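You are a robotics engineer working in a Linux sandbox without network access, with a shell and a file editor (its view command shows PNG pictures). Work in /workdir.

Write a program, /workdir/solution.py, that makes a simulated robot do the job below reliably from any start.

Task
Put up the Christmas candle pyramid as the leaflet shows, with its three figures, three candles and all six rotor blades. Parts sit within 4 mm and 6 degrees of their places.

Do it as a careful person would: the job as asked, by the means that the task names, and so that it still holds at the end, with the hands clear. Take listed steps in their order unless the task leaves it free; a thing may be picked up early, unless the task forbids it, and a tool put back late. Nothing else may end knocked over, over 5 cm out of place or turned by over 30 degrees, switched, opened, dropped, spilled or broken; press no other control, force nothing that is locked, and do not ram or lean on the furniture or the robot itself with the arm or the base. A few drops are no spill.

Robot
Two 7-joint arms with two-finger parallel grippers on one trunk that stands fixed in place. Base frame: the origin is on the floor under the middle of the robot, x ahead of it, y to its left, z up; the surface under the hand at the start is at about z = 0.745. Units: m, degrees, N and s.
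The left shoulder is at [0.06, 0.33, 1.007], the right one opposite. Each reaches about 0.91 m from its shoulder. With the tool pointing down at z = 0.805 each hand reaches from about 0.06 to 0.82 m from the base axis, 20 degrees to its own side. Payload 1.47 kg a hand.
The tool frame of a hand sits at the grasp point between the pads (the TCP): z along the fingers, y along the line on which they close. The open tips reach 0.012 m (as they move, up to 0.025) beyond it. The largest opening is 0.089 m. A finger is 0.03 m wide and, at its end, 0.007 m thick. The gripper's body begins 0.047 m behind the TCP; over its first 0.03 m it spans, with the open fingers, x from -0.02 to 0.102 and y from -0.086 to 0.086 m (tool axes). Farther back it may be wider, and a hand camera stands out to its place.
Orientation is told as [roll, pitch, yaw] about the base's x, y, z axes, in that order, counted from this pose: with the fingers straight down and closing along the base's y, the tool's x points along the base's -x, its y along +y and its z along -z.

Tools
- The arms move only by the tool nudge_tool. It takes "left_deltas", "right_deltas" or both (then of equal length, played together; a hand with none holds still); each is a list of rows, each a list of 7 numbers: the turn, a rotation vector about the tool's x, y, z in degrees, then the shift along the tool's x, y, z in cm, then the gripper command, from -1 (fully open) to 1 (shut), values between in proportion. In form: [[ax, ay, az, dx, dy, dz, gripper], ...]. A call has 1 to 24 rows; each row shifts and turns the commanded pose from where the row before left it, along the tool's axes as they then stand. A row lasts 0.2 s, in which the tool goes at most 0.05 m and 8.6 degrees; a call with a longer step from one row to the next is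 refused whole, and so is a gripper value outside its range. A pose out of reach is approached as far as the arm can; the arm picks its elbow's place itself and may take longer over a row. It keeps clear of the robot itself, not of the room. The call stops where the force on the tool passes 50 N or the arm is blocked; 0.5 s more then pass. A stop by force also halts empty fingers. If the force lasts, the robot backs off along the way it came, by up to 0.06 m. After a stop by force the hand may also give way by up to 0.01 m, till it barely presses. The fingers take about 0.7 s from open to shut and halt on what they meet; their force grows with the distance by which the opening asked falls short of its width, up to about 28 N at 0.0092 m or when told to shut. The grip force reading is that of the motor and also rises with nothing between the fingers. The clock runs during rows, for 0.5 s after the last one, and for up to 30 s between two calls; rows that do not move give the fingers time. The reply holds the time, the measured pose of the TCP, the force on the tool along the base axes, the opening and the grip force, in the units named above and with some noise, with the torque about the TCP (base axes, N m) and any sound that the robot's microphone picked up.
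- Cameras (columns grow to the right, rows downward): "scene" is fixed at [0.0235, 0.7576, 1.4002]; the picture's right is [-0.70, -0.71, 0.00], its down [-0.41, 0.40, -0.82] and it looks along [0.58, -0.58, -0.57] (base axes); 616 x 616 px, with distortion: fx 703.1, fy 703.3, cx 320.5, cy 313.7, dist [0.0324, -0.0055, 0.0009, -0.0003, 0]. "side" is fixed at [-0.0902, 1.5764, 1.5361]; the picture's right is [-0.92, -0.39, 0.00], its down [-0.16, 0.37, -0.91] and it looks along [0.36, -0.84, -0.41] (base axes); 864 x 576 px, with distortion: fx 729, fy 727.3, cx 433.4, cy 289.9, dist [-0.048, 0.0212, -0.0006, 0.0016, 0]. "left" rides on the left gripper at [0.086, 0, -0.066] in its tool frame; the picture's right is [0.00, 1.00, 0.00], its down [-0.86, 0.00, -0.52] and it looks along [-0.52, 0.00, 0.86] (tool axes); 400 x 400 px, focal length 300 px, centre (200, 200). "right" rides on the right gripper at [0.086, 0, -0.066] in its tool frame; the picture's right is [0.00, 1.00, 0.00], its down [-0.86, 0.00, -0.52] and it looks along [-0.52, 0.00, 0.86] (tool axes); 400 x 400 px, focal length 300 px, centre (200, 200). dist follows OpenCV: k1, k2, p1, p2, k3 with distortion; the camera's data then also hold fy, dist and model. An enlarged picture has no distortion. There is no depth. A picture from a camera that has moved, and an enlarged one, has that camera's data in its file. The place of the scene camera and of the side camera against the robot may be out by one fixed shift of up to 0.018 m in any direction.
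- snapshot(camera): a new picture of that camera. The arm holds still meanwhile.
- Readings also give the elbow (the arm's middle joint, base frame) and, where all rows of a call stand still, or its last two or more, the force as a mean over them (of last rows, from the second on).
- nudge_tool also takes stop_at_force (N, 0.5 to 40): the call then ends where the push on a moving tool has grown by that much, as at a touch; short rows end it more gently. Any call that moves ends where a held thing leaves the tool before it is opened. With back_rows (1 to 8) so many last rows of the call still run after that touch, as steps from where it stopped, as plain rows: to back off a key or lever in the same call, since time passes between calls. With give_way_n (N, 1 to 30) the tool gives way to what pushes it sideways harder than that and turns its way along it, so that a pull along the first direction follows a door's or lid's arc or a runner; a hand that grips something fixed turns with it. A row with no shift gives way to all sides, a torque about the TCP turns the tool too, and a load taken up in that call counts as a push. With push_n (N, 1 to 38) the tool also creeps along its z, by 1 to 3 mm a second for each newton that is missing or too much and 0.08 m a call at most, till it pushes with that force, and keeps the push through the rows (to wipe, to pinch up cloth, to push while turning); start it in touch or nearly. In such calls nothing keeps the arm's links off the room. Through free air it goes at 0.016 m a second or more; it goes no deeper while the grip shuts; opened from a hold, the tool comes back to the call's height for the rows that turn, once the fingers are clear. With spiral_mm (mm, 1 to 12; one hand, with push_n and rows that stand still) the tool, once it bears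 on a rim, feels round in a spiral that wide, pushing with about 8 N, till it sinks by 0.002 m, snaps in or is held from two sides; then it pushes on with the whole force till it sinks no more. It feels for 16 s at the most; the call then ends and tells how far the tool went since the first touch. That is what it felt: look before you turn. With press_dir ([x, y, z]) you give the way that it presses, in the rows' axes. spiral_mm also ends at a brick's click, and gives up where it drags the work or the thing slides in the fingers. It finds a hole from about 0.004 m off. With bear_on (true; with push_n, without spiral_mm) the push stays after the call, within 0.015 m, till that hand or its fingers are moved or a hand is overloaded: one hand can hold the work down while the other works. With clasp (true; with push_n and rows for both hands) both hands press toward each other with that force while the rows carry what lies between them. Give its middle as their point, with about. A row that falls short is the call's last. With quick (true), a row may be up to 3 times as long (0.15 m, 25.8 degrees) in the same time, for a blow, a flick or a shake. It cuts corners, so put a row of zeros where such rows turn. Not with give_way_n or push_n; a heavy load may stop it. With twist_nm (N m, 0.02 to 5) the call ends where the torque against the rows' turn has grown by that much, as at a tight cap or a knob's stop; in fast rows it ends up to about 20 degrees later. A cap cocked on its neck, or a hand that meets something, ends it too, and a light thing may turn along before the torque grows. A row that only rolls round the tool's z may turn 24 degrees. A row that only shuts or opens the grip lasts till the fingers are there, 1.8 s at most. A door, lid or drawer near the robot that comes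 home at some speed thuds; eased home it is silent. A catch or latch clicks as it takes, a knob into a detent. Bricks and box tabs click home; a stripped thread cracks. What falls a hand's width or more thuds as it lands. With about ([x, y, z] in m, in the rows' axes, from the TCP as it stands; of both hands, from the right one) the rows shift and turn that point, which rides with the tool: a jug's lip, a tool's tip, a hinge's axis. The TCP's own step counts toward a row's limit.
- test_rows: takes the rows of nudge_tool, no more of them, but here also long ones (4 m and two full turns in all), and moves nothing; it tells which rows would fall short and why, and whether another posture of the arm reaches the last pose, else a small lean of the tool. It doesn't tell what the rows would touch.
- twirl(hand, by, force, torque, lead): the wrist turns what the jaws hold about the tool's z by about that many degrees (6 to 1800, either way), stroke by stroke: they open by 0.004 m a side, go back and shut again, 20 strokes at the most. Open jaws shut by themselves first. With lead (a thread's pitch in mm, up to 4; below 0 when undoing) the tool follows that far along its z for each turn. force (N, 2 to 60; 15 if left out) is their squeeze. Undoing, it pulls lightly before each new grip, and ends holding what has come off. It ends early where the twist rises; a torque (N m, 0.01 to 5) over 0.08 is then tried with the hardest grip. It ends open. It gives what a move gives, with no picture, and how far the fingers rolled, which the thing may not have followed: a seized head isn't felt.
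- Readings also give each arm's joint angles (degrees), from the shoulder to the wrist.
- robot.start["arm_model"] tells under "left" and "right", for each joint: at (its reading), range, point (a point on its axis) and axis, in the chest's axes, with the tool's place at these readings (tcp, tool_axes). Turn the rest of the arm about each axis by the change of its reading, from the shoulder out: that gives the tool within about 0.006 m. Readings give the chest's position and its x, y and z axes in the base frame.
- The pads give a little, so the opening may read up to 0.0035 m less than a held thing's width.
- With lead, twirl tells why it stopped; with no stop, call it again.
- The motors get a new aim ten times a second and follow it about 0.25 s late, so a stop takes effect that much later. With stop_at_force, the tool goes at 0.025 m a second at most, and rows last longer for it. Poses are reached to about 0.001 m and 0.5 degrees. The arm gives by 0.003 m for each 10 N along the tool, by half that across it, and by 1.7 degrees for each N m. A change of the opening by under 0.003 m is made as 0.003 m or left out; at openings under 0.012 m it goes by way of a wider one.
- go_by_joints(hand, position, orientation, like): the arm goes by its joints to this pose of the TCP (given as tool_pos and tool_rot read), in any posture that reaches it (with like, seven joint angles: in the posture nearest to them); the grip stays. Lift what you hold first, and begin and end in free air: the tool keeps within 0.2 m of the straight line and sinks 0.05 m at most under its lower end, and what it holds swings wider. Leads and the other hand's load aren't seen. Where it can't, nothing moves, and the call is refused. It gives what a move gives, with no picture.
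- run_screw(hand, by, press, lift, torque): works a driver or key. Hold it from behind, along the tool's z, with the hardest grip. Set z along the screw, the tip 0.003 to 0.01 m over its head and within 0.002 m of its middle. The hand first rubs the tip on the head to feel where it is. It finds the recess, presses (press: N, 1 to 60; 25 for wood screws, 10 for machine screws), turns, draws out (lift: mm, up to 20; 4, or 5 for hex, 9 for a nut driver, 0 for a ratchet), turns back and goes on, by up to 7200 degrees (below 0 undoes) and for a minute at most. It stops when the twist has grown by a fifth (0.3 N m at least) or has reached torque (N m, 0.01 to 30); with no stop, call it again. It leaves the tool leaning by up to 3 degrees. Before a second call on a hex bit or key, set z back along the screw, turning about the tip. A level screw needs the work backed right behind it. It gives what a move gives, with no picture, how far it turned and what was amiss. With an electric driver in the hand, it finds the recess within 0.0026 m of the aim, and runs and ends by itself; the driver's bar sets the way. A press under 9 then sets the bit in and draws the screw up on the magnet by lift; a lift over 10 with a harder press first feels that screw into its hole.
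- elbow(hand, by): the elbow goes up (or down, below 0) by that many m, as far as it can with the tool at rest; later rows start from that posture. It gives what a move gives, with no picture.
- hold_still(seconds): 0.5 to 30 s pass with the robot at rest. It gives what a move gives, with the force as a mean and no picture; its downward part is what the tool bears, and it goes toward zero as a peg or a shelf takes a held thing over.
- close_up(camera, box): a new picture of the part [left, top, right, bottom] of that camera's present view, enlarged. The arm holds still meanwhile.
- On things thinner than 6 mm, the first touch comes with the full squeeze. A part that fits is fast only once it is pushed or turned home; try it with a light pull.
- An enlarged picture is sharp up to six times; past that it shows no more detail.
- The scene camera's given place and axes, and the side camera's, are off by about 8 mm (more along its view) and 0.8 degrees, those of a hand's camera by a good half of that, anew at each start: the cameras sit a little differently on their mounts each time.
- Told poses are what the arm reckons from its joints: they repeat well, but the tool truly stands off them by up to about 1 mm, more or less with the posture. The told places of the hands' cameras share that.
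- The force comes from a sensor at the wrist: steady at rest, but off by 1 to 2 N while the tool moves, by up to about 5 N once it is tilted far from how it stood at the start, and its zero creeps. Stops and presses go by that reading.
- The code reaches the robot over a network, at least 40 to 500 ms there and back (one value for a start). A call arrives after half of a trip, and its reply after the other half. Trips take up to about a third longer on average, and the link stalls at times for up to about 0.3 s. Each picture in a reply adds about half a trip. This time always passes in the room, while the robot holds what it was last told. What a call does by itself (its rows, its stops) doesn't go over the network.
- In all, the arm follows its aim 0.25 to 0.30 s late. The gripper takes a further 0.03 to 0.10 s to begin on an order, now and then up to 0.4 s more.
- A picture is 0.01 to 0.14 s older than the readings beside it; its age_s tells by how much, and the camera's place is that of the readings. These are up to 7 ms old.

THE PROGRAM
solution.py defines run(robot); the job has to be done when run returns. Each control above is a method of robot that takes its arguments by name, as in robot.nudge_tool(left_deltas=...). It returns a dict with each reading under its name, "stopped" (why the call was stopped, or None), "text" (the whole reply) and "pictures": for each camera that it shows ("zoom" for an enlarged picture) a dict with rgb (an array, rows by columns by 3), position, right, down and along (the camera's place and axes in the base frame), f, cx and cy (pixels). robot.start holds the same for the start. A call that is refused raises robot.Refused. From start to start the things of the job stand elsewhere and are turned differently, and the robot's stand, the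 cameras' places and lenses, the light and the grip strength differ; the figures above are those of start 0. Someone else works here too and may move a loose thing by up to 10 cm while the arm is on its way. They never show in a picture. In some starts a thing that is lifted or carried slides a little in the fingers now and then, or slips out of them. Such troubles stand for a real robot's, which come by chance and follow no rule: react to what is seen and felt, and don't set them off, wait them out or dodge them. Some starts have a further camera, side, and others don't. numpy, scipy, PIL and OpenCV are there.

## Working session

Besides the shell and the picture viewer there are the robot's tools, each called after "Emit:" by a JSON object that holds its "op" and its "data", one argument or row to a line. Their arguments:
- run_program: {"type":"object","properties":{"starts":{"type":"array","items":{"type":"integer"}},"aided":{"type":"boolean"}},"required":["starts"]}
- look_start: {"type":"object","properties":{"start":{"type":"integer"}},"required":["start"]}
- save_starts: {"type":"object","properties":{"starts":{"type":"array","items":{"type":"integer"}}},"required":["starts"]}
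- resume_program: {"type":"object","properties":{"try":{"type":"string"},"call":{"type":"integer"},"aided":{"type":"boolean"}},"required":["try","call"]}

Start 0 reads:
t: 0.0
left_tool_pos: [0.4357, 0.2818, 1.0093]
left_tool_rot: [0.0, -0.1, 0.0]
left_ft_force: [0.0, 0.0, 0.0]
left_moment: [0.0, 0.0, 0.0]
left_finger_gap: 0.0888
left_gripper_force: 0.1
left_joint angles: [55.5, -26.2, -40.9, 128.5, -17.7, 72.7, -157.0]
left_elbow: [0.0351, 0.427, 1.287]
right_tool_pos: [0.4599, -0.0537, 0.9929]
right_tool_rot: [0.0, -0.1, -0.1]
right_ft_force: [0.0, 0.0, 0.0]
right_moment: [0.0, 0.0, 0.0]
right_finger_gap: 0.0888
right_gripper_force: 0.0
right_joint angles: [29.4, 2.2, 5.4, 110.1, -0.2, 67.7, -145.1]
right_elbow: [0.113, -0.2952, 1.2979]
chest position: [-0.0001, -0.0002, 1.0071]
chest axes: [[1.0, -0.0002, 0.0], [0.0002, 1.0, 0.0], [0.0, 0.0, 1.0]]
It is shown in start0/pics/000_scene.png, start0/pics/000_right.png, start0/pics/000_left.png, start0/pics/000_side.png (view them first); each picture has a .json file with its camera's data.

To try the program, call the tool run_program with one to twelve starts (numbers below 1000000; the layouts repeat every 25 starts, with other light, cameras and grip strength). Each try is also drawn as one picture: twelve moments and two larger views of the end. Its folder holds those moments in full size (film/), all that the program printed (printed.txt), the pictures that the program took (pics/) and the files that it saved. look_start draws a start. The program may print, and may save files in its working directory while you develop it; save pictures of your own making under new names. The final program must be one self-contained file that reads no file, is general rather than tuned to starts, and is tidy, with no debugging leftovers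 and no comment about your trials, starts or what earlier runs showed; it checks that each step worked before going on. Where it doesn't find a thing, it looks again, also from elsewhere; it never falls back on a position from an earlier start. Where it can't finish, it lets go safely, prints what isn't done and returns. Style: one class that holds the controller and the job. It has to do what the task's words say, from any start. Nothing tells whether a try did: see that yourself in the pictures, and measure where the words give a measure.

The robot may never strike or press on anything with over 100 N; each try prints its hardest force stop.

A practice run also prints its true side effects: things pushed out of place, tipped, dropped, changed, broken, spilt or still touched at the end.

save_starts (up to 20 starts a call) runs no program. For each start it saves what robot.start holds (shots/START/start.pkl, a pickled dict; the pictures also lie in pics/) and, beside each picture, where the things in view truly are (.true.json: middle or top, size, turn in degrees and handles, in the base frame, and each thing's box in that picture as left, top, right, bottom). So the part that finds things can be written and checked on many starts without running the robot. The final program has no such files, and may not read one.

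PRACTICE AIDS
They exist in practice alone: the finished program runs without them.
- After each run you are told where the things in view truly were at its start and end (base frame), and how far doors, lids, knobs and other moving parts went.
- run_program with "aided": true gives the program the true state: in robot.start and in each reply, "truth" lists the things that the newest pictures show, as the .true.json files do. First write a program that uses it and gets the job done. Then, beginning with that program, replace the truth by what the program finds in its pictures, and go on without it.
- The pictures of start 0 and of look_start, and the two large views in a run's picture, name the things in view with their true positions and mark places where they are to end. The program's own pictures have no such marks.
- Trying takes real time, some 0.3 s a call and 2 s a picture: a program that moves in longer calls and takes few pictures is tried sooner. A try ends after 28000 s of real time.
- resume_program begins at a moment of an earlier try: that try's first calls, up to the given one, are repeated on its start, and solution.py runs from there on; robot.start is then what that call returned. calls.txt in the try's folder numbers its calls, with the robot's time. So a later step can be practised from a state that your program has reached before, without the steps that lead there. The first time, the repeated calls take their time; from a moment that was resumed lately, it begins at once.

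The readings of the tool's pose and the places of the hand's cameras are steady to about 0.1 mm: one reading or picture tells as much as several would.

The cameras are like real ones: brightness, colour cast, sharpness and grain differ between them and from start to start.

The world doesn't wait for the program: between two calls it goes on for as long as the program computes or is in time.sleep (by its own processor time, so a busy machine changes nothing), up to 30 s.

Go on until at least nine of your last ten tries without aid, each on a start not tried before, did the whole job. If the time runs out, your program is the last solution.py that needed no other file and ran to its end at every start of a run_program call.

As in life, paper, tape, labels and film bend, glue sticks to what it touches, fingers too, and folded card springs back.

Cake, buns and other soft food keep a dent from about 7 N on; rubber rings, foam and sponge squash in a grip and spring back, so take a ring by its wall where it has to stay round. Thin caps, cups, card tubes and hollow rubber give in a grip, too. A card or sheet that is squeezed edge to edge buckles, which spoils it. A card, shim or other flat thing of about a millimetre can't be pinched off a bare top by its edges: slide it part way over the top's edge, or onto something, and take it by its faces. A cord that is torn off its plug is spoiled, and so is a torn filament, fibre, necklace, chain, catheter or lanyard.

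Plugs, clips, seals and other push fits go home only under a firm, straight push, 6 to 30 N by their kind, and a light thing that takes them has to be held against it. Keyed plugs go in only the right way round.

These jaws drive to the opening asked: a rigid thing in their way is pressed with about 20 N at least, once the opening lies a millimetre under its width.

```bash
cd /workdir; ls -laR . | head -50; cat start0/pics/*.json; nproc; free -g; python3 -c "import cv2, scipy, numpy; print(cv2.__version__, scipy.__version__, numpy.__version__)"; pip list 2>/dev/null
```

```text
.:
total 16
drwxr-xr-x  4 agent agent 4096 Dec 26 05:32 .
drwxr-xr-x 22 root  root  4096 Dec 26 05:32 ..
drwxr-xr-x  2 agent agent 4096 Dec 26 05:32 pics
drwxr-xr-x  3 agent agent 4096 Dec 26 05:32 start0

./pics:
total 8
drwxr-xr-x 2 agent agent 4096 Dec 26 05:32 .
drwxr-xr-x 4 agent agent 4096 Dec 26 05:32 ..

./start0:
total 12
drwxr-xr-x 3 agent agent 4096 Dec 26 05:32 .
drwxr-xr-x 4 agent agent 4096 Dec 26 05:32 ..
drwxr-xr-x 2 agent agent 4096 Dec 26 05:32 pics

./start0/pics:
total 1792
drwxr-xr-x 2 agent agent   4096 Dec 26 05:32 .
drwxr-xr-x 3 agent agent   4096 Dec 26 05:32 ..
-rw-r--r-- 1 agent agent    196 Jan  1  1970 000_left.json
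-rw-r--r-- 1 agent agent 225172 Jan  1  1970 000_left.png
-rw-r--r-- 1 agent agent    198 Jan  1  1970 000_right.json
-rw-r--r-- 1 agent agent 235315 Jan  1  1970 000_right.png
-rw-r--r-- 1 agent agent    278 Jan  1  1970 000_scene.json
-rw-r--r-- 1 agent agent 580277 Jan  1  1970 000_scene.png
-rw-r--r-- 1 agent agent    277 Jan  1  1970 000_side.json
-rw-r--r-- 1 agent agent 764124 Jan  1  1970 000_side.png
{"position": [0.3495, 0.281, 1.0746], "right": [-0.0001, 1.0, -0.0007], "down": [0.8551, 0.0005, 0.5185], "along": [0.5185, -0.0005, -0.8551], "f": 300.2, "cx": 200.0, "cy": 200.0, "age_s": 0.035}{"position": [0.3736, -0.0545, 1.0589], "right": [0.0006, 1.0, -0.0001], "down": [0.8549, -0.0004, 0.5188], "along": [0.5188, -0.0004, -0.8549], "f": 300.2, "cx": 200.0, "cy": 200.0, "age_s": 0.052}{"position": [0.0235, 0.7576, 1.4002], "right": [-0.7016, -0.7126, 0.0], "down": [-0.4079, 0.4016, -0.8199], "along": [0.5843, -0.5752, -0.5725], "f": 703.1, "cx": 320.5, "cy": 313.7, "fy": 703.3, "dist": [0.0324, -0.0055, 0.0009, -0.0003, 0], "model": "radial", "age_s": 0.065}{"position": [-0.0902, 1.5764, 1.5361], "right": [-0.9211, -0.3892, 0.0], "down": [-0.1578, 0.3735, -0.9141], "along": [0.3558, -0.842, -0.4055], "f": 729.0, "cx": 433.4, "cy": 289.9, "fy": 727.3, "dist": [-0.048, 0.0212, -0.0006, 0.0016, 0], "model": "radial", "age_s": 0.079}2
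               total        used        free      shared  buff/cache   available
Mem:               3           0           3           0           0           3
Swap:              0           0           0
4.12.0 1.16.1 2.3.5
```

View /workdir/start0/pics/000_scene.png

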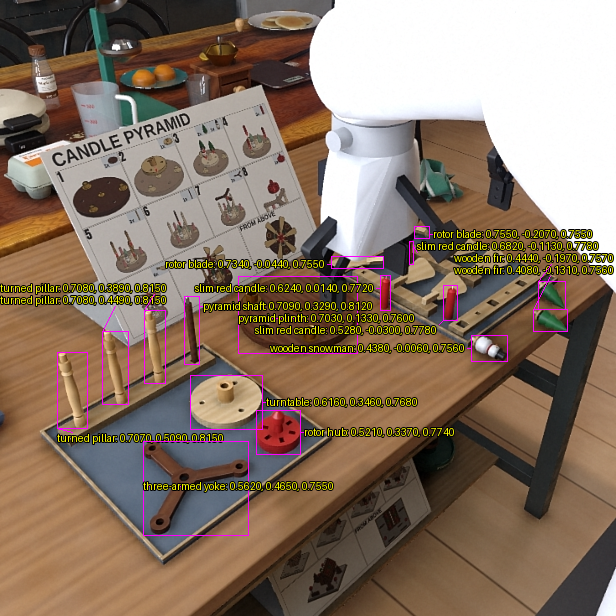

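View /workdir/start0/pics/000_right.png

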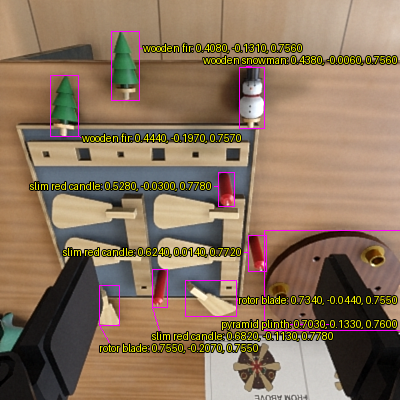

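View /workdir/start0/pics/000_left.png

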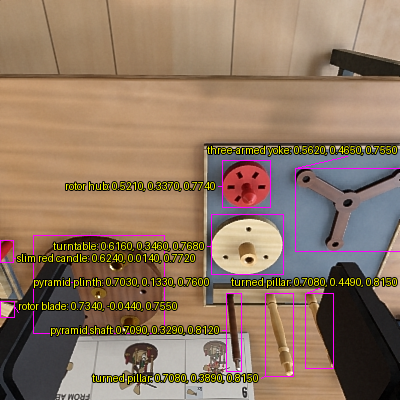

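View /workdir/start0/pics/000_side.png

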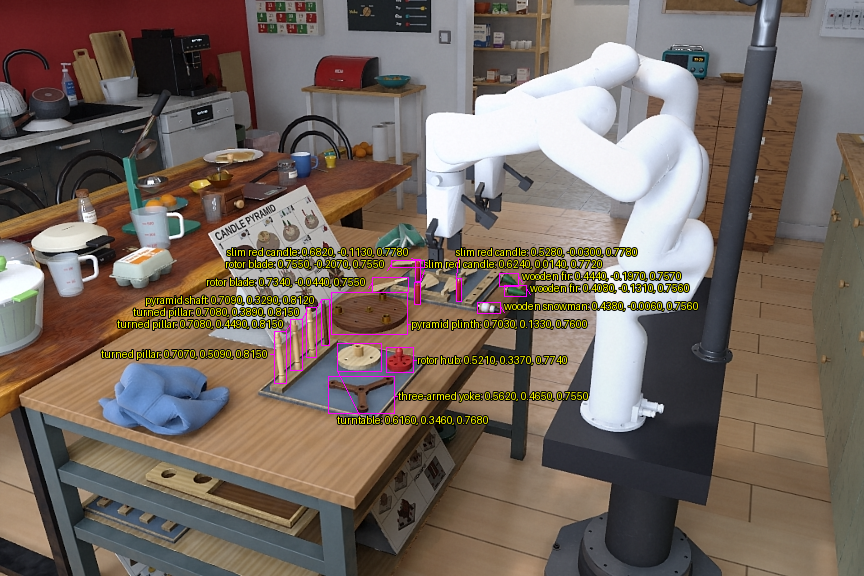

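Emit:
{"op": "save_starts", "data": {
  "starts": [0,1,2,3,4,5,6,7,8,9,10,11,12]
}}

```text
shots/0: start.pkl, pics/000_scene.true.json, pics/000_right.true.json, pics/000_left.true.json, pics/000_side.true.json
shots/1: start.pkl, pics/000_scene.true.json, pics/000_right.true.json, pics/000_left.true.json, pics/000_side.true.json
shots/2: start.pkl, pics/000_scene.true.json, pics/000_right.true.json, pics/000_left.true.json, pics/000_side.true.json
shots/3: start.pkl, pics/000_scene.true.json, pics/000_right.true.json, pics/000_left.true.json, pics/000_side.true.json
shots/4: start.pkl, pics/000_scene.true.json, pics/000_right.true.json, pics/000_left.true.json, pics/000_side.true.json
shots/5: start.pkl, pics/000_scene.true.json, pics/000_right.true.json, pics/000_left.true.json, pics/000_side.true.json
shots/6: start.pkl, pics/000_scene.true.json, pics/000_right.true.json, pics/000_left.true.json, pics/000_side.true.json
shots/7: start.pkl, pics/000_scene.true.json, pics/000_right.true.json, pics/000_left.true.json, pics/000_side.true.json
shots/8: start.pkl, pics/000_scene.true.json, pics/000_right.true.json, pics/000_left.true.json, pics/000_side.true.json
shots/9: start.pkl, pics/000_scene.true.json, pics/000_right.true.json, pics/000_left.true.json, pics/000_side.true.json
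shots/10: start.pkl, pics/000_scene.true.json, pics/000_right.true.json, pics/000_left.true.json, pics/000_side.true.json
shots/11: start.pkl, pics/000_scene.true.json, pics/000_right.true.json, pics/000_left.true.json, pics/000_side.true.json
shots/12: start.pkl, pics/000_scene.true.json, pics/000_right.true.json, pics/000_left.true.json, pics/000_side.true.json
```

Emit:
{"op": "look_start", "data": {
  "start": 1
}}

```text
t: 0.0
left_tool_pos: [0.4412, 0.1399, 0.9999]
left_tool_rot: [0.0, 0.0, 0.0]
left_ft_force: [0.0, 0.0, 0.0]
left_moment: [0.0, 0.0, 0.0]
left_finger_gap: 0.0888
left_gripper_force: 0.1
left_joint angles: [40.0, -9.8, -12.6, 121.8, -2.3, 67.7, -151.6]
left_elbow: [0.068, 0.3381, 1.3041]
right_tool_pos: [0.4097, -0.2147, 1.0943]
right_tool_rot: [0.0, 0.0, 0.0]
right_ft_force: [0.0, 0.0, 0.0]
right_moment: [0.0, 0.0, 0.0]
right_finger_gap: 0.0888
right_gripper_force: 0.2
right_joint angles: [80.6, -34.0, -44.8, 115.8, -23.2, 89.8, -138.8]
right_elbow: [0.075, -0.4671, 1.2711]
chest position: [0.0, -0.0001, 1.0072]
chest axes: [[1.0, -0.0002, 0.0], [0.0002, 1.0, 0.0], [0.0, 0.0, 1.0]]
pictures: runs/002_start1/pics/000_scene.png, runs/002_start1/pics/000_right.png, runs/002_start1/pics/000_left.png, runs/002_start1/pics/000_side.png
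```

```bash
cd /workdir; ls shots/0/pics; cat shots/0/pics/000_scene.true.json; echo; cat shots/0/pics/000_side.true.json | head -c 1500; python3 -c "
import pickle
s=pickle.load(open('shots/0/start.pkl','rb'))
for k,v in s.items():
    if k=='pictures':
        for c,p in v.items(): print(c,{a:(b if a!='rgb' else b.shape) for a,b in p.items()})
    else: print(k,v)
"
```

```text
000_left.json
000_left.png
000_left.true.json
000_right.json
000_right.png
000_right.true.json
000_scene.json
000_scene.png
000_scene.true.json
000_side.json
000_side.png
000_side.true.json
{"time_s": 0.0, "things": [{"name": "pyramid plinth", "centre": [0.703, 0.133, 0.76], "size": [0.19, 0.19, 0.031], "yaw": 0.0, "tilt": 0, "foot_top_z": [0.745, 0.776], "box": [238, 276, 357, 353]}, {"name": "turntable", "centre": [0.616, 0.346, 0.768], "size": [0.096, 0.096, 0.034], "yaw": -89.0, "tilt": 0, "foot_top_z": [0.751, 0.785], "box": [190, 375, 262, 429]}, {"name": "wooden snowman", "centre": [0.438, -0.006, 0.756], "size": [0.023, 0.023, 0.058], "yaw": 93.0, "tilt": 94, "foot_top_z": [0.74, 0.772], "box": [471, 335, 507, 361]}, {"name": "wooden fir", "centre": [0.408, -0.131, 0.756], "size": [0.025, 0.025, 0.06], "yaw": 89.0, "tilt": 94, "foot_top_z": [0.738, 0.773], "box": [533, 309, 567, 331]}, {"name": "wooden fir", "centre": [0.444, -0.197, 0.757], "size": [0.025, 0.025, 0.06], "yaw": 88.0, "tilt": 111, "foot_top_z": [0.732, 0.782], "box": [538, 281, 565, 309]}, {"name": "slim red candle", "centre": [0.624, 0.014, 0.772], "size": [0.014, 0.014, 0.055], "yaw": -27.0, "tilt": 0, "foot_top_z": [0.745, 0.8], "box": [380, 275, 390, 310]}, {"name": "turned pillar", "centre": [0.707, 0.509, 0.815], "size": [0.014, 0.014, 0.127], "yaw": -89.0, "tilt": 0, "foot_top_z": [0.752, 0.879], "box": [57, 352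, 87, 428]}, {"name": "slim red candle", "centre": [0.528, -0.03, 0.778], "size": [0.014, 0.014, 0.055], "yaw": 7.0, "tilt": 0, "foot_top_z": [0.751, 0.806], "box": [443, 285, 457, 320]}, {"name": "turned pillar", "centre": [0.708, 0.449, 0.815], "size": [0.014, 0.014, 0.127], "yaw": -89.0, "tilt": 0, "foot_top_z": [0.752, 0.879], "box": [102, 331, 128, 404]}, {"name": "slim red candle", "centre": [0.682, -0.113, 0.778], "size": [0.014, 0.014, 0.055], "yaw": -160.0, "tilt": 0, "foot_top_z": [0.751, 0.806], "box": [409, 241, 413, 264]}, {"name": "turned pillar", "centre": [0.708, 0.389, 0.815], "size": [0.014, 0.014, 0.127], "yaw": -89.0, "tilt": 0, "foot_top_z": [0.752, 0.879], "box": [144, 310, 165, 383]}, {"name": "pyramid shaft", "centre": [0.709, 0.329, 0.812], "size": [0.01, 0.01, 0.123], "yaw": -89.0, "tilt": 0, "foot_top_z": [0.751, 0.874], "box": [184, 296, 199, 364]}, {"name": "three-armed yoke", "centre": [0.562, 0.465, 0.755], "size": [0.136, 0.118, 0.008], "yaw": -89.0, "tilt": 0, "foot_top_z": [0.751, 0.759], "box": [143, 441, 248, 535]}, {"name": "rotor hub", "centre": [0.521, 0.337, 0.774], "size": [0.056, 0.056, 0.047], "yaw": -89.0, "tilt": 0, "foot_top_z": [0.751, 0.798], "box": [256, 410, 300, 454]}, {"name": "rotor blade", "centre": [0.734, -0.044, 0.755], "size": [0.101, 0.036, 0.028], "yaw": 36.0, "tilt": 29, "foot_top_z": [0.725, 0.786], "box": [331, 256, 383, 268]}, {"name": "rotor blade", "centre": [0.755, -0.207, 0.755], "size": [0.101, 0.036, 0.028], "yaw": -9.0, "tilt": 34, "foot_top_z": [0.723, 0.788], "box": [414, 226, 429, 238]}]}
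{"time_s": 0.0, "things": [{"name": "pyramid plinth", "centre": [0.703, 0.133, 0.76], "size": [0.19, 0.19, 0.031], "yaw": 0.0, "tilt": 0, "foot_top_z": [0.745, 0.776], "box": [331, 292, 407, 334]}, {"name": "turntable", "centre": [0.616, 0.346, 0.768], "size": [0.096, 0.096, 0.034], "yaw": -89.0, "tilt": 0, "foot_top_z": [0.751, 0.785], "box": [337, 343, 381, 371]}, {"name": "wooden snowman", "centre": [0.438, -0.006, 0.756], "size": [0.023, 0.023, 0.058], "yaw": 93.0, "tilt": 94, "foot_top_z": [0.74, 0.772], "box": [477, 302, 500, 313]}, {"name": "wooden fir", "centre": [0.408, -0.131, 0.756], "size": [0.025, 0.025, 0.06], "yaw": 89.0, "tilt": 94, "foot_top_z": [0.738, 0.773], "box": [504, 285, 526, 296]}, {"name": "wooden fir", "centre": [0.444, -0.197, 0.757], "size": [0.025, 0.025, 0.06], "yaw": 88.0, "tilt": 111, "foot_top_z": [0.732, 0.782], "box": [499, 273, 518, 286]}, {"name": "slim red candle", "centre": [0.624, 0.014, 0.772], "size": [0.014, 0.014, 0.055], "yaw": -27.0, "tilt": 0, "foot_top_z": [0.745, 0.8], "box": [414, 282, 420, 304]}, {"name": "turned pillar", "centre": [0.707, 0.509, 0.815], "size": [0.014, 0.014, 0.127], "yaw": -89.0, "tilt": 0, "foot_top_z": [0.752, 0.879], "box": [274, 331, 286, 383]}, {"name": "slim red candle", "centre": [0.528, -0.03, 0.778], "size": [0.014, 0.014, 0.055], "yaw": 7.0, "tilt": 0, "foot_top_z": [0.751, 0.806], "box": [456, 278, 461, 301]}, {"name": "turned pillar", "centre": [0.708, 0.449, 0.815], "size": [0.014, 0.014, 0.1stopped None
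text t: 0.0
left_tool_pos: [0.4357, 0.2818, 1.0093]
left_tool_rot: [0.0, -0.1, 0.0]
left_ft_force: [0.0, 0.0, 0.0]
left_moment: [0.0, 0.0, 0.0]
left_finger_gap: 0.0888
left_gripper_force: 0.1
left_joint angles: [55.5, -26.2, -40.9, 128.5, -17.7, 72.7, -157.0]
left_elbow: [0.0351, 0.427, 1.287]
right_tool_pos: [0.4599, -0.0537, 0.9929]
right_tool_rot: [0.0, -0.1, -0.1]
right_ft_force: [0.0, 0.0, 0.0]
right_moment: [0.0, 0.0, 0.0]
right_finger_gap: 0.0888
right_gripper_force: 0.0
right_joint angles: [29.4, 2.2, 5.4, 110.1, -0.2, 67.7, -145.1]
right_elbow: [0.113, -0.2952, 1.2979]
chest position: [-0.0001, -0.0002, 1.0071]
chest axes: [[1.0, -0.0002, 0.0], [0.0002, 1.0, 0.0], [0.0, 0.0, 1.0]]
t 0.0
left_tool_pos [0.4357, 0.2818, 1.0093]
left_tool_rot [0.0, -0.1, 0.0]
left_ft_force [0.0, 0.0, 0.0]
left_moment [0.0, 0.0, 0.0]
left_finger_gap 0.0888
left_gripper_force 0.1
left_joint angles [55.5, -26.2, -40.9, 128.5, -17.7, 72.7, -157.0]
left_elbow [0.0351, 0.427, 1.287]
right_tool_pos [0.4599, -0.0537, 0.9929]
right_tool_rot [0.0, -0.1, -0.1]
right_ft_force [0.0, 0.0, 0.0]
right_moment [0.0, 0.0, 0.0]
right_finger_gap 0.0888
right_gripper_force 0.0
right_joint angles [29.4, 2.2, 5.4, 110.1, -0.2, 67.7, -145.1]
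right_elbow [0.113, -0.2952, 1.2979]
chest position [-0.0001, -0.0002, 1.0071]
chest axes [[1.0, -0.0002, 0.0], [0.0002, 1.0, 0.0], [0.0, 0.0, 1.0]]
scene {'position': array([0.0235, 0.7576, 1.4002]), 'right': array([-0.7016, -0.7126,  0.    ]), 'down': array([-0.4079,  0.4016, -0.8199]), 'along': array([ 0.5843, -0.5752, -0.5725]), 'f': 703.1, 'cx': 320.5, 'cy': 313.7, 'fy': 703.3, 'dist': array([ 0.0324, -0.0055,  0.0009, -0.0003,  0.    ]), 'model': 'radial', 'age_s': 0.065, 'rgb': (616, 616, 3)}
right {'position': array([ 0.3736, -0.0545,  1.0589]), 'right': array([ 6.e-04,  1.e+00, -1.e-04]), 'down': array([ 8.549e-01, -4.000e-04,  5.188e-01]), 'along': array([ 5.188e-01, -4.000e-04, -8.549e-01]), 'f': 300.2, 'cx': 200.0, 'cy': 200.0, 'age_s': 0.052, 'rgb': (400, 400, 3)}
left {'position': array([0.3495, 0.281 , 1.0746]), 'right': array([-1.e-04,  1.e+00, -7.e-04]), 'down': array([8.551e-01, 5.000e-04, 5.185e-01]), 'along': array([ 5.185e-01, -5.000e-04, -8.551e-01]), 'f': 300.2, 'cx': 200.0, 'cy': 200.0, 'age_s': 0.035, 'rgb': (400, 400, 3)}
side {'position': array([-0.0902,  1.5764,  1.5361]), 'right': array([-0.9211, -0.3892,  0.    ]), 'down': array([-0.1578,  0.3735, -0.9141]), 'along': array([ 0.3558, -0.842 , -0.4055]), 'f': 729.0, 'cx': 433.4, 'cy': 289.9, 'fy': 727.3, 'dist': array([-0.048 ,  0.0212, -0.0006,  0.0016,  0.    ]), 'model': 'radial', 'age_s': 0.079, 'rgb': (576, 864, 3)}
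arm_model {'left': {'at': [55.5, -26.22, -40.89, 128.51, -17.67, 72.66, -156.95], 'range': [[-175.0, 175.0], [-116.0, 118.0], [-175.0, 175.0], [-3.0, 181.0], [-175.0, 175.0], [-95.0, 178.0], [-175.0, 175.0]], 'point': [[0.06, 0.33, 0.0], [0.06, 0.33, 0.0], [-0.0133, 0.4367, 0.2628], [0.0351, 0.4268, 0.2804], [0.3654, 0.3117, 0.2491], [0.3654, 0.3117, 0.2491], [0.4355, 0.282, 0.1522]], 'axis': [[0.0, 0.0, -1.0], [0.8241, 0.5664, 0.0], [0.2503, -0.3642, -0.8971], [0.2904, 0.9121, -0.2892], [-0.8785, 0.374, 0.2972], [0.3918, 0.92, 0.0006], [-0.001, -0.0002, 1.0]], 'slides': [False, False, False, False, False, False, False], 'tcp': [0.4356, 0.282, 0.0024], 'tool_axes': [[-1.0, 0.0003, -0.001], [0.0003, 1.0, 0.0002], [0.001, 0.0002, -1.0]]}, 'right': {'at': [29.36, 2.18, 5.38, 110.09, -0.21, 67.66, -145.12], 'range': [[-175.0, 175.0], [-116.0, 118.0], [-175.0, 175.0], [-3.0, 181.0], [-175.0, 175.0], [-95.0, 178.0], [-175.0, 175.0]], 'point': [[0.06, -0.33, 0.0], [0.06, -0.33, 0.0], [0.0697, -0.3245, 0.2928], [0.1128, -0.2946, 0.2908], [0.3973, -0.0971, 0.2327], [0.3973, -0.0971, 0.2327], [0.4598, -0.0537, 0.1358]], 'axis': [[0.0, 0.0, 1.0], [-0.4903, 0.8716, 0.0], [0.0332, 0.0187, 0.9993], [-0.5698, 0.8218, 0.0036], [0.7597, 0.5284, -0.3789], [-0.571, 0.821, 0.0001], [0.0009, 0.0008, -1.0]], 'slides': [False, False, False, False, False, False, False], 'tcp': [0.46, -0.0535, -0.014], 'tool_axes': [[-1.0, 0.0011, -0.0009], [0.0011, 1.0, 0.0008], [0.0009, 0.0008, -1.0]]}}
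```

Emit:
{"op": "save_starts", "data": {
  "starts": [13,14,15,16,17,18,19,20,21,22,23,24]
}}

```text
shots/13: start.pkl, pics/000_scene.true.json, pics/000_right.true.json, pics/000_left.true.json, pics/000_side.true.json
shots/14: start.pkl, pics/000_scene.true.json, pics/000_right.true.json, pics/000_left.true.json, pics/000_side.true.json
shots/15: start.pkl, pics/000_scene.true.json, pics/000_right.true.json, pics/000_left.true.json, pics/000_side.true.json
shots/16: start.pkl, pics/000_scene.true.json, pics/000_right.true.json, pics/000_left.true.json, pics/000_side.true.json
shots/17: start.pkl, pics/000_scene.true.json, pics/000_right.true.json, pics/000_left.true.json, pics/000_side.true.json
shots/18: start.pkl, pics/000_scene.true.json, pics/000_right.true.json, pics/000_left.true.json, pics/000_side.true.json
shots/19: start.pkl, pics/000_scene.true.json, pics/000_right.true.json, pics/000_left.true.json, pics/000_side.true.json
shots/20: start.pkl, pics/000_scene.true.json, pics/000_right.true.json, pics/000_left.true.json, pics/000_side.true.json
shots/21: start.pkl, pics/000_scene.true.json, pics/000_right.true.json, pics/000_left.true.json, pics/000_side.true.json
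shots/22: start.pkl, pics/000_scene.true.json, pics/000_right.true.json, pics/000_left.true.json, pics/000_side.true.json
shots/23: start.pkl, pics/000_scene.true.json, pics/000_right.true.json, pics/000_left.true.json, pics/000_side.true.json
shots/24: start.pkl, pics/000_scene.true.json, pics/000_right.true.json, pics/000_left.true.json, pics/000_side.true.json
```

```bash
cd /workdir; mkdir -p tmp; cat > tmp/mont.py <<'E'
import cv2, numpy as np, sys
def mont(files, cols, size=None, labels=None):
    ims=[cv2.imread(f) if isinstance(f,str) else f for f in files]
    if size: ims=[cv2.resize(i,size,interpolation=cv2.INTER_AREA if i.shape[1]>size[0] else cv2.INTER_CUBIC) for i in ims]
    h=max(i.shape[0] for i in ims); w=max(i.shape[1] for i in ims)
    rows=(len(ims)+cols-1)//cols
    out=np.zeros((rows*h,cols*w,3),np.uint8)
    for k,i in enumerate(ims):
        r,c=divmod(k,cols); out[r*h:r*h+i.shape[0],c*w:c*w+i.shape[1]]=i
        if labels: cv2.putText(out,str(labels[k]),(c*w+4,r*h+18),0,0.6,(0,255,255),2)
    return out
if __name__=='__main__':
    cv2.imwrite(sys.argv[1],mont(sys.argv[4:],int(sys.argv[2]),(int(sys.argv[3]),)*2 if int(sys.argv[3]) else None,[f.split('/')[-1][:-4] for f in sys.argv[4:]]))
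E
python3 -c "
import sys; sys.path.insert(0,'tmp')
from mont import *
cv2.imwrite('tmp/a.png',mont([f'shots/{i}/pics/000_scene.png' for i in range(0,9)],3,(560,560),list(range(9))))
"
python3 - <<'E'
import json,glob
for s in range(25):
    T={}
    for f in glob.glob(f'/workdir/shots/{s}/pics/*.true.json'):
        for t in json.load(open(f))['things']:
            T[(t['name'],tuple(t['centre']))]=t
    print('START',s)
    if s<4:
      for k in sorted(T): t=T[k]; print('  ',t['name'],t['centre'],t['size'],t['yaw'],t['tilt'],t['foot_top_z'])
E
```

```text
START 0
   pyramid plinth [0.703, 0.133, 0.76] [0.19, 0.19, 0.031] 0.0 0 [0.745, 0.776]
   pyramid shaft [0.709, 0.329, 0.812] [0.01, 0.01, 0.123] -89.0 0 [0.751, 0.874]
   rotor blade [0.734, -0.044, 0.755] [0.101, 0.036, 0.028] 36.0 29 [0.725, 0.786]
   rotor blade [0.755, -0.207, 0.755] [0.101, 0.036, 0.028] -9.0 34 [0.723, 0.788]
   rotor hub [0.521, 0.337, 0.774] [0.056, 0.056, 0.047] -89.0 0 [0.751, 0.798]
   slim red candle [0.528, -0.03, 0.778] [0.014, 0.014, 0.055] 7.0 0 [0.751, 0.806]
   slim red candle [0.624, 0.014, 0.772] [0.014, 0.014, 0.055] -27.0 0 [0.745, 0.8]
   slim red candle [0.682, -0.113, 0.778] [0.014, 0.014, 0.055] -160.0 0 [0.751, 0.806]
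   three-armed yoke [0.562, 0.465, 0.755] [0.136, 0.118, 0.008] -89.0 0 [0.751, 0.759]
   turned pillar [0.707, 0.509, 0.815] [0.014, 0.014, 0.127] -89.0 0 [0.752, 0.879]
   turned pillar [0.708, 0.389, 0.815] [0.014, 0.014, 0.127] -89.0 0 [0.752, 0.879]
   turned pillar [0.708, 0.449, 0.815] [0.014, 0.014, 0.127] -89.0 0 [0.752, 0.879]
   turntable [0.616, 0.346, 0.768] [0.096, 0.096, 0.034] -89.0 0 [0.751, 0.785]
   wooden fir [0.408, -0.131, 0.756] [0.025, 0.025, 0.06] 89.0 94 [0.738, 0.773]
   wooden fir [0.444, -0.197, 0.757] [0.025, 0.025, 0.06] 88.0 111 [0.732, 0.782]
   wooden snowman [0.438, -0.006, 0.756] [0.023, 0.023, 0.058] 93.0 94 [0.74, 0.772]
START 1
   pyramid plinth [0.686, -0.045, 0.76] [0.19, 0.19, 0.031] -102.0 0 [0.745, 0.776]
   pyramid shaft [0.721, 0.135, 0.812] [0.01, 0.01, 0.123] -91.0 0 [0.751, 0.874]
   rotor blade [0.715, -0.232, 0.765] [0.101, 0.036, 0.028] 93.0 1 [0.75, 0.78]
   rotor blade [0.788, -0.401, 0.752] [0.101, 0.036, 0.028] 126.0 34 [0.723, 0.78]
   rotor hub [0.534, 0.176, 0.774] [0.056, 0.056, 0.047] -3.0 0 [0.751, 0.798]
   slim red candle [0.496, -0.305, 0.778] [0.014, 0.014, 0.055] -90.0 0 [0.751, 0.806]
   slim red candle [0.674, -0.464, 0.772] [0.014, 0.014, 0.055] -30.0 0 [0.745, 0.8]
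   slim red candle [0.676, -0.381, 0.778] [0.014, 0.014, 0.055] -118.0 0 [0.751, 0.806]
   three-armed yoke [0.604, 0.314, 0.755] [0.136, 0.118, 0.008] 55.0 0 [0.751, 0.759]
   turned pillar [0.722, 0.195, 0.815] [0.014, 0.014, 0.127] -91.0 0 [0.752, 0.879]
   turned pillar [0.723, 0.255, 0.815] [0.014, 0.014, 0.127] -91.0 0 [0.752, 0.879]
   turned pillar [0.724, 0.315, 0.815] [0.014, 0.014, 0.127] -91.0 0 [0.752, 0.879]
   turntable [0.63, 0.154, 0.768] [0.096, 0.096, 0.034] -91.0 0 [0.751, 0.785]
   wooden fir [0.496, -0.346, 0.782] [0.025, 0.025, 0.06] -90.0 0 [0.752, 0.812]
   wooden fir [0.505, -0.532, 0.756] [0.025, 0.025, 0.06] -7.0 94 [0.738, 0.773]
   wooden snowman [0.455, -0.416, 0.774] [0.023, 0.023, 0.058] -153.0 0 [0.745, 0.803]
START 2
   pyramid plinth [0.688, 0.055, 0.76] [0.19, 0.19, 0.031] -90.0 0 [0.745, 0.776]
   pyramid shaft [0.692, 0.219, 0.812] [0.01, 0.01, 0.123] -98.0 0 [0.751, 0.874]
   rotor blade [0.728, -0.175, 0.754] [0.101, 0.036, 0.028] -158.0 32 [0.729, 0.78]
   rotor blade [0.783, -0.293, 0.752] [0.101, 0.036, 0.028] -140.0 34 [0.723, 0.78]
   rotor hub [0.507, 0.254, 0.774] [0.056, 0.056, 0.047] -98.0 0 [0.751, 0.798]
   slim red candle [0.496, -0.287, 0.778] [0.014, 0.014, 0.055] -90.0 0 [0.751, 0.806]
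   slim red candle [0.496, -0.122, 0.778] [0.014, 0.014, 0.055] -90.0 0 [0.751, 0.806]
   slim red candle [0.528, -0.185, 0.778] [0.014, 0.014, 0.055] 170.0 0 [0.751, 0.806]
   three-armed yoke [0.566, 0.375, 0.755] [0.136, 0.118, 0.008] -98.0 0 [0.751, 0.759]
   turned pillar [0.7, 0.278, 0.815] [0.014, 0.014, 0.127] -98.0 0 [0.752, 0.879]
   turned pillar [0.708, 0.338, 0.815] [0.014, 0.014, 0.127] -98.0 0 [0.752, 0.879]
   turned pillar [0.716, 0.397, 0.815] [0.014, 0.014, 0.127] -98.0 0 [0.752, 0.879]
   turntable [0.603, 0.249, 0.768] [0.096, 0.096, 0.034] -98.0 0 [0.751, 0.785]
   wooden fir [0.414, -0.261, 0.756] [0.025, 0.025, 0.06] -100.0 94 [0.736, 0.776]
   wooden fir [0.525, -0.406, 0.756] [0.025, 0.025, 0.06] 35.0 94 [0.741, 0.772]
   wooden snowman [0.465, -0.036, 0.756] [0.023, 0.023, 0.058] 6.0 94 [0.737, 0.774]
START 3
   pyramid plinth [0.625, 0.05, 0.76] [0.19, 0.19, 0.031] 67.0 0 [0.745, 0.776]
   pyramid shaft [0.75, 0.235, 0.812] [0.01, 0.01, 0.123] -90.0 0 [0.751, 0.874]
   rotor blade [0.748, -0.163, 0.767] [0.101, 0.036, 0.028] -90.0 3 [0.75, 0.783]
   rotor blade [0.808, -0.14, 0.752] [0.101, 0.036, 0.028] 78.0 34 [0.723, 0.78]
   rotor hub [0.562, 0.245, 0.774] [0.056, 0.056, 0.047] -90.0 0 [0.751, 0.798]
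   slim red candle [0.507, -0.191, 0.772] [0.014, 0.014, 0.055] 17.0 0 [0.745, 0.8]
   slim red candle [0.546, -0.287, 0.778] [0.014, 0.014, 0.055] -90.0 0 [0.751, 0.806]
   slim red candle [0.578, -0.193, 0.778] [0.014, 0.014, 0.055] 175.0 0 [0.751, 0.806]
   three-armed yoke [0.605, 0.373, 0.755] [0.136, 0.118, 0.008] -90.0 0 [0.751, 0.759]
   turned pillar [0.75, 0.295, 0.815] [0.014, 0.014, 0.127] -90.0 0 [0.752, 0.879]
   turned pillar [0.75, 0.355, 0.815] [0.014, 0.014, 0.127] -90.0 0 [0.752, 0.879]
   turned pillar [0.75, 0.415, 0.815] [0.014, 0.014, 0.127] -90.0 0 [0.752, 0.879]
   turntable [0.658, 0.253, 0.768] [0.096, 0.096, 0.034] -90.0 0 [0.751, 0.785]
   wooden fir [0.505, -0.337, 0.775] [0.025, 0.025, 0.06] 91.0 0 [0.745, 0.805]
   wooden fir [0.546, -0.246, 0.782] [0.025, 0.025, 0.06] -90.0 0 [0.752, 0.812]
   wooden snowman [0.469, -0.122, 0.756] [0.023, 0.023, 0.058] -71.0 97 [0.736, 0.775]
START 4
START 5
START 6
START 7
START 8
START 9
START 10
START 11
START 12
START 13
START 14
START 15
START 16
START 17
START 18
START 19
START 20
START 21
START 22
START 23
START 24
```

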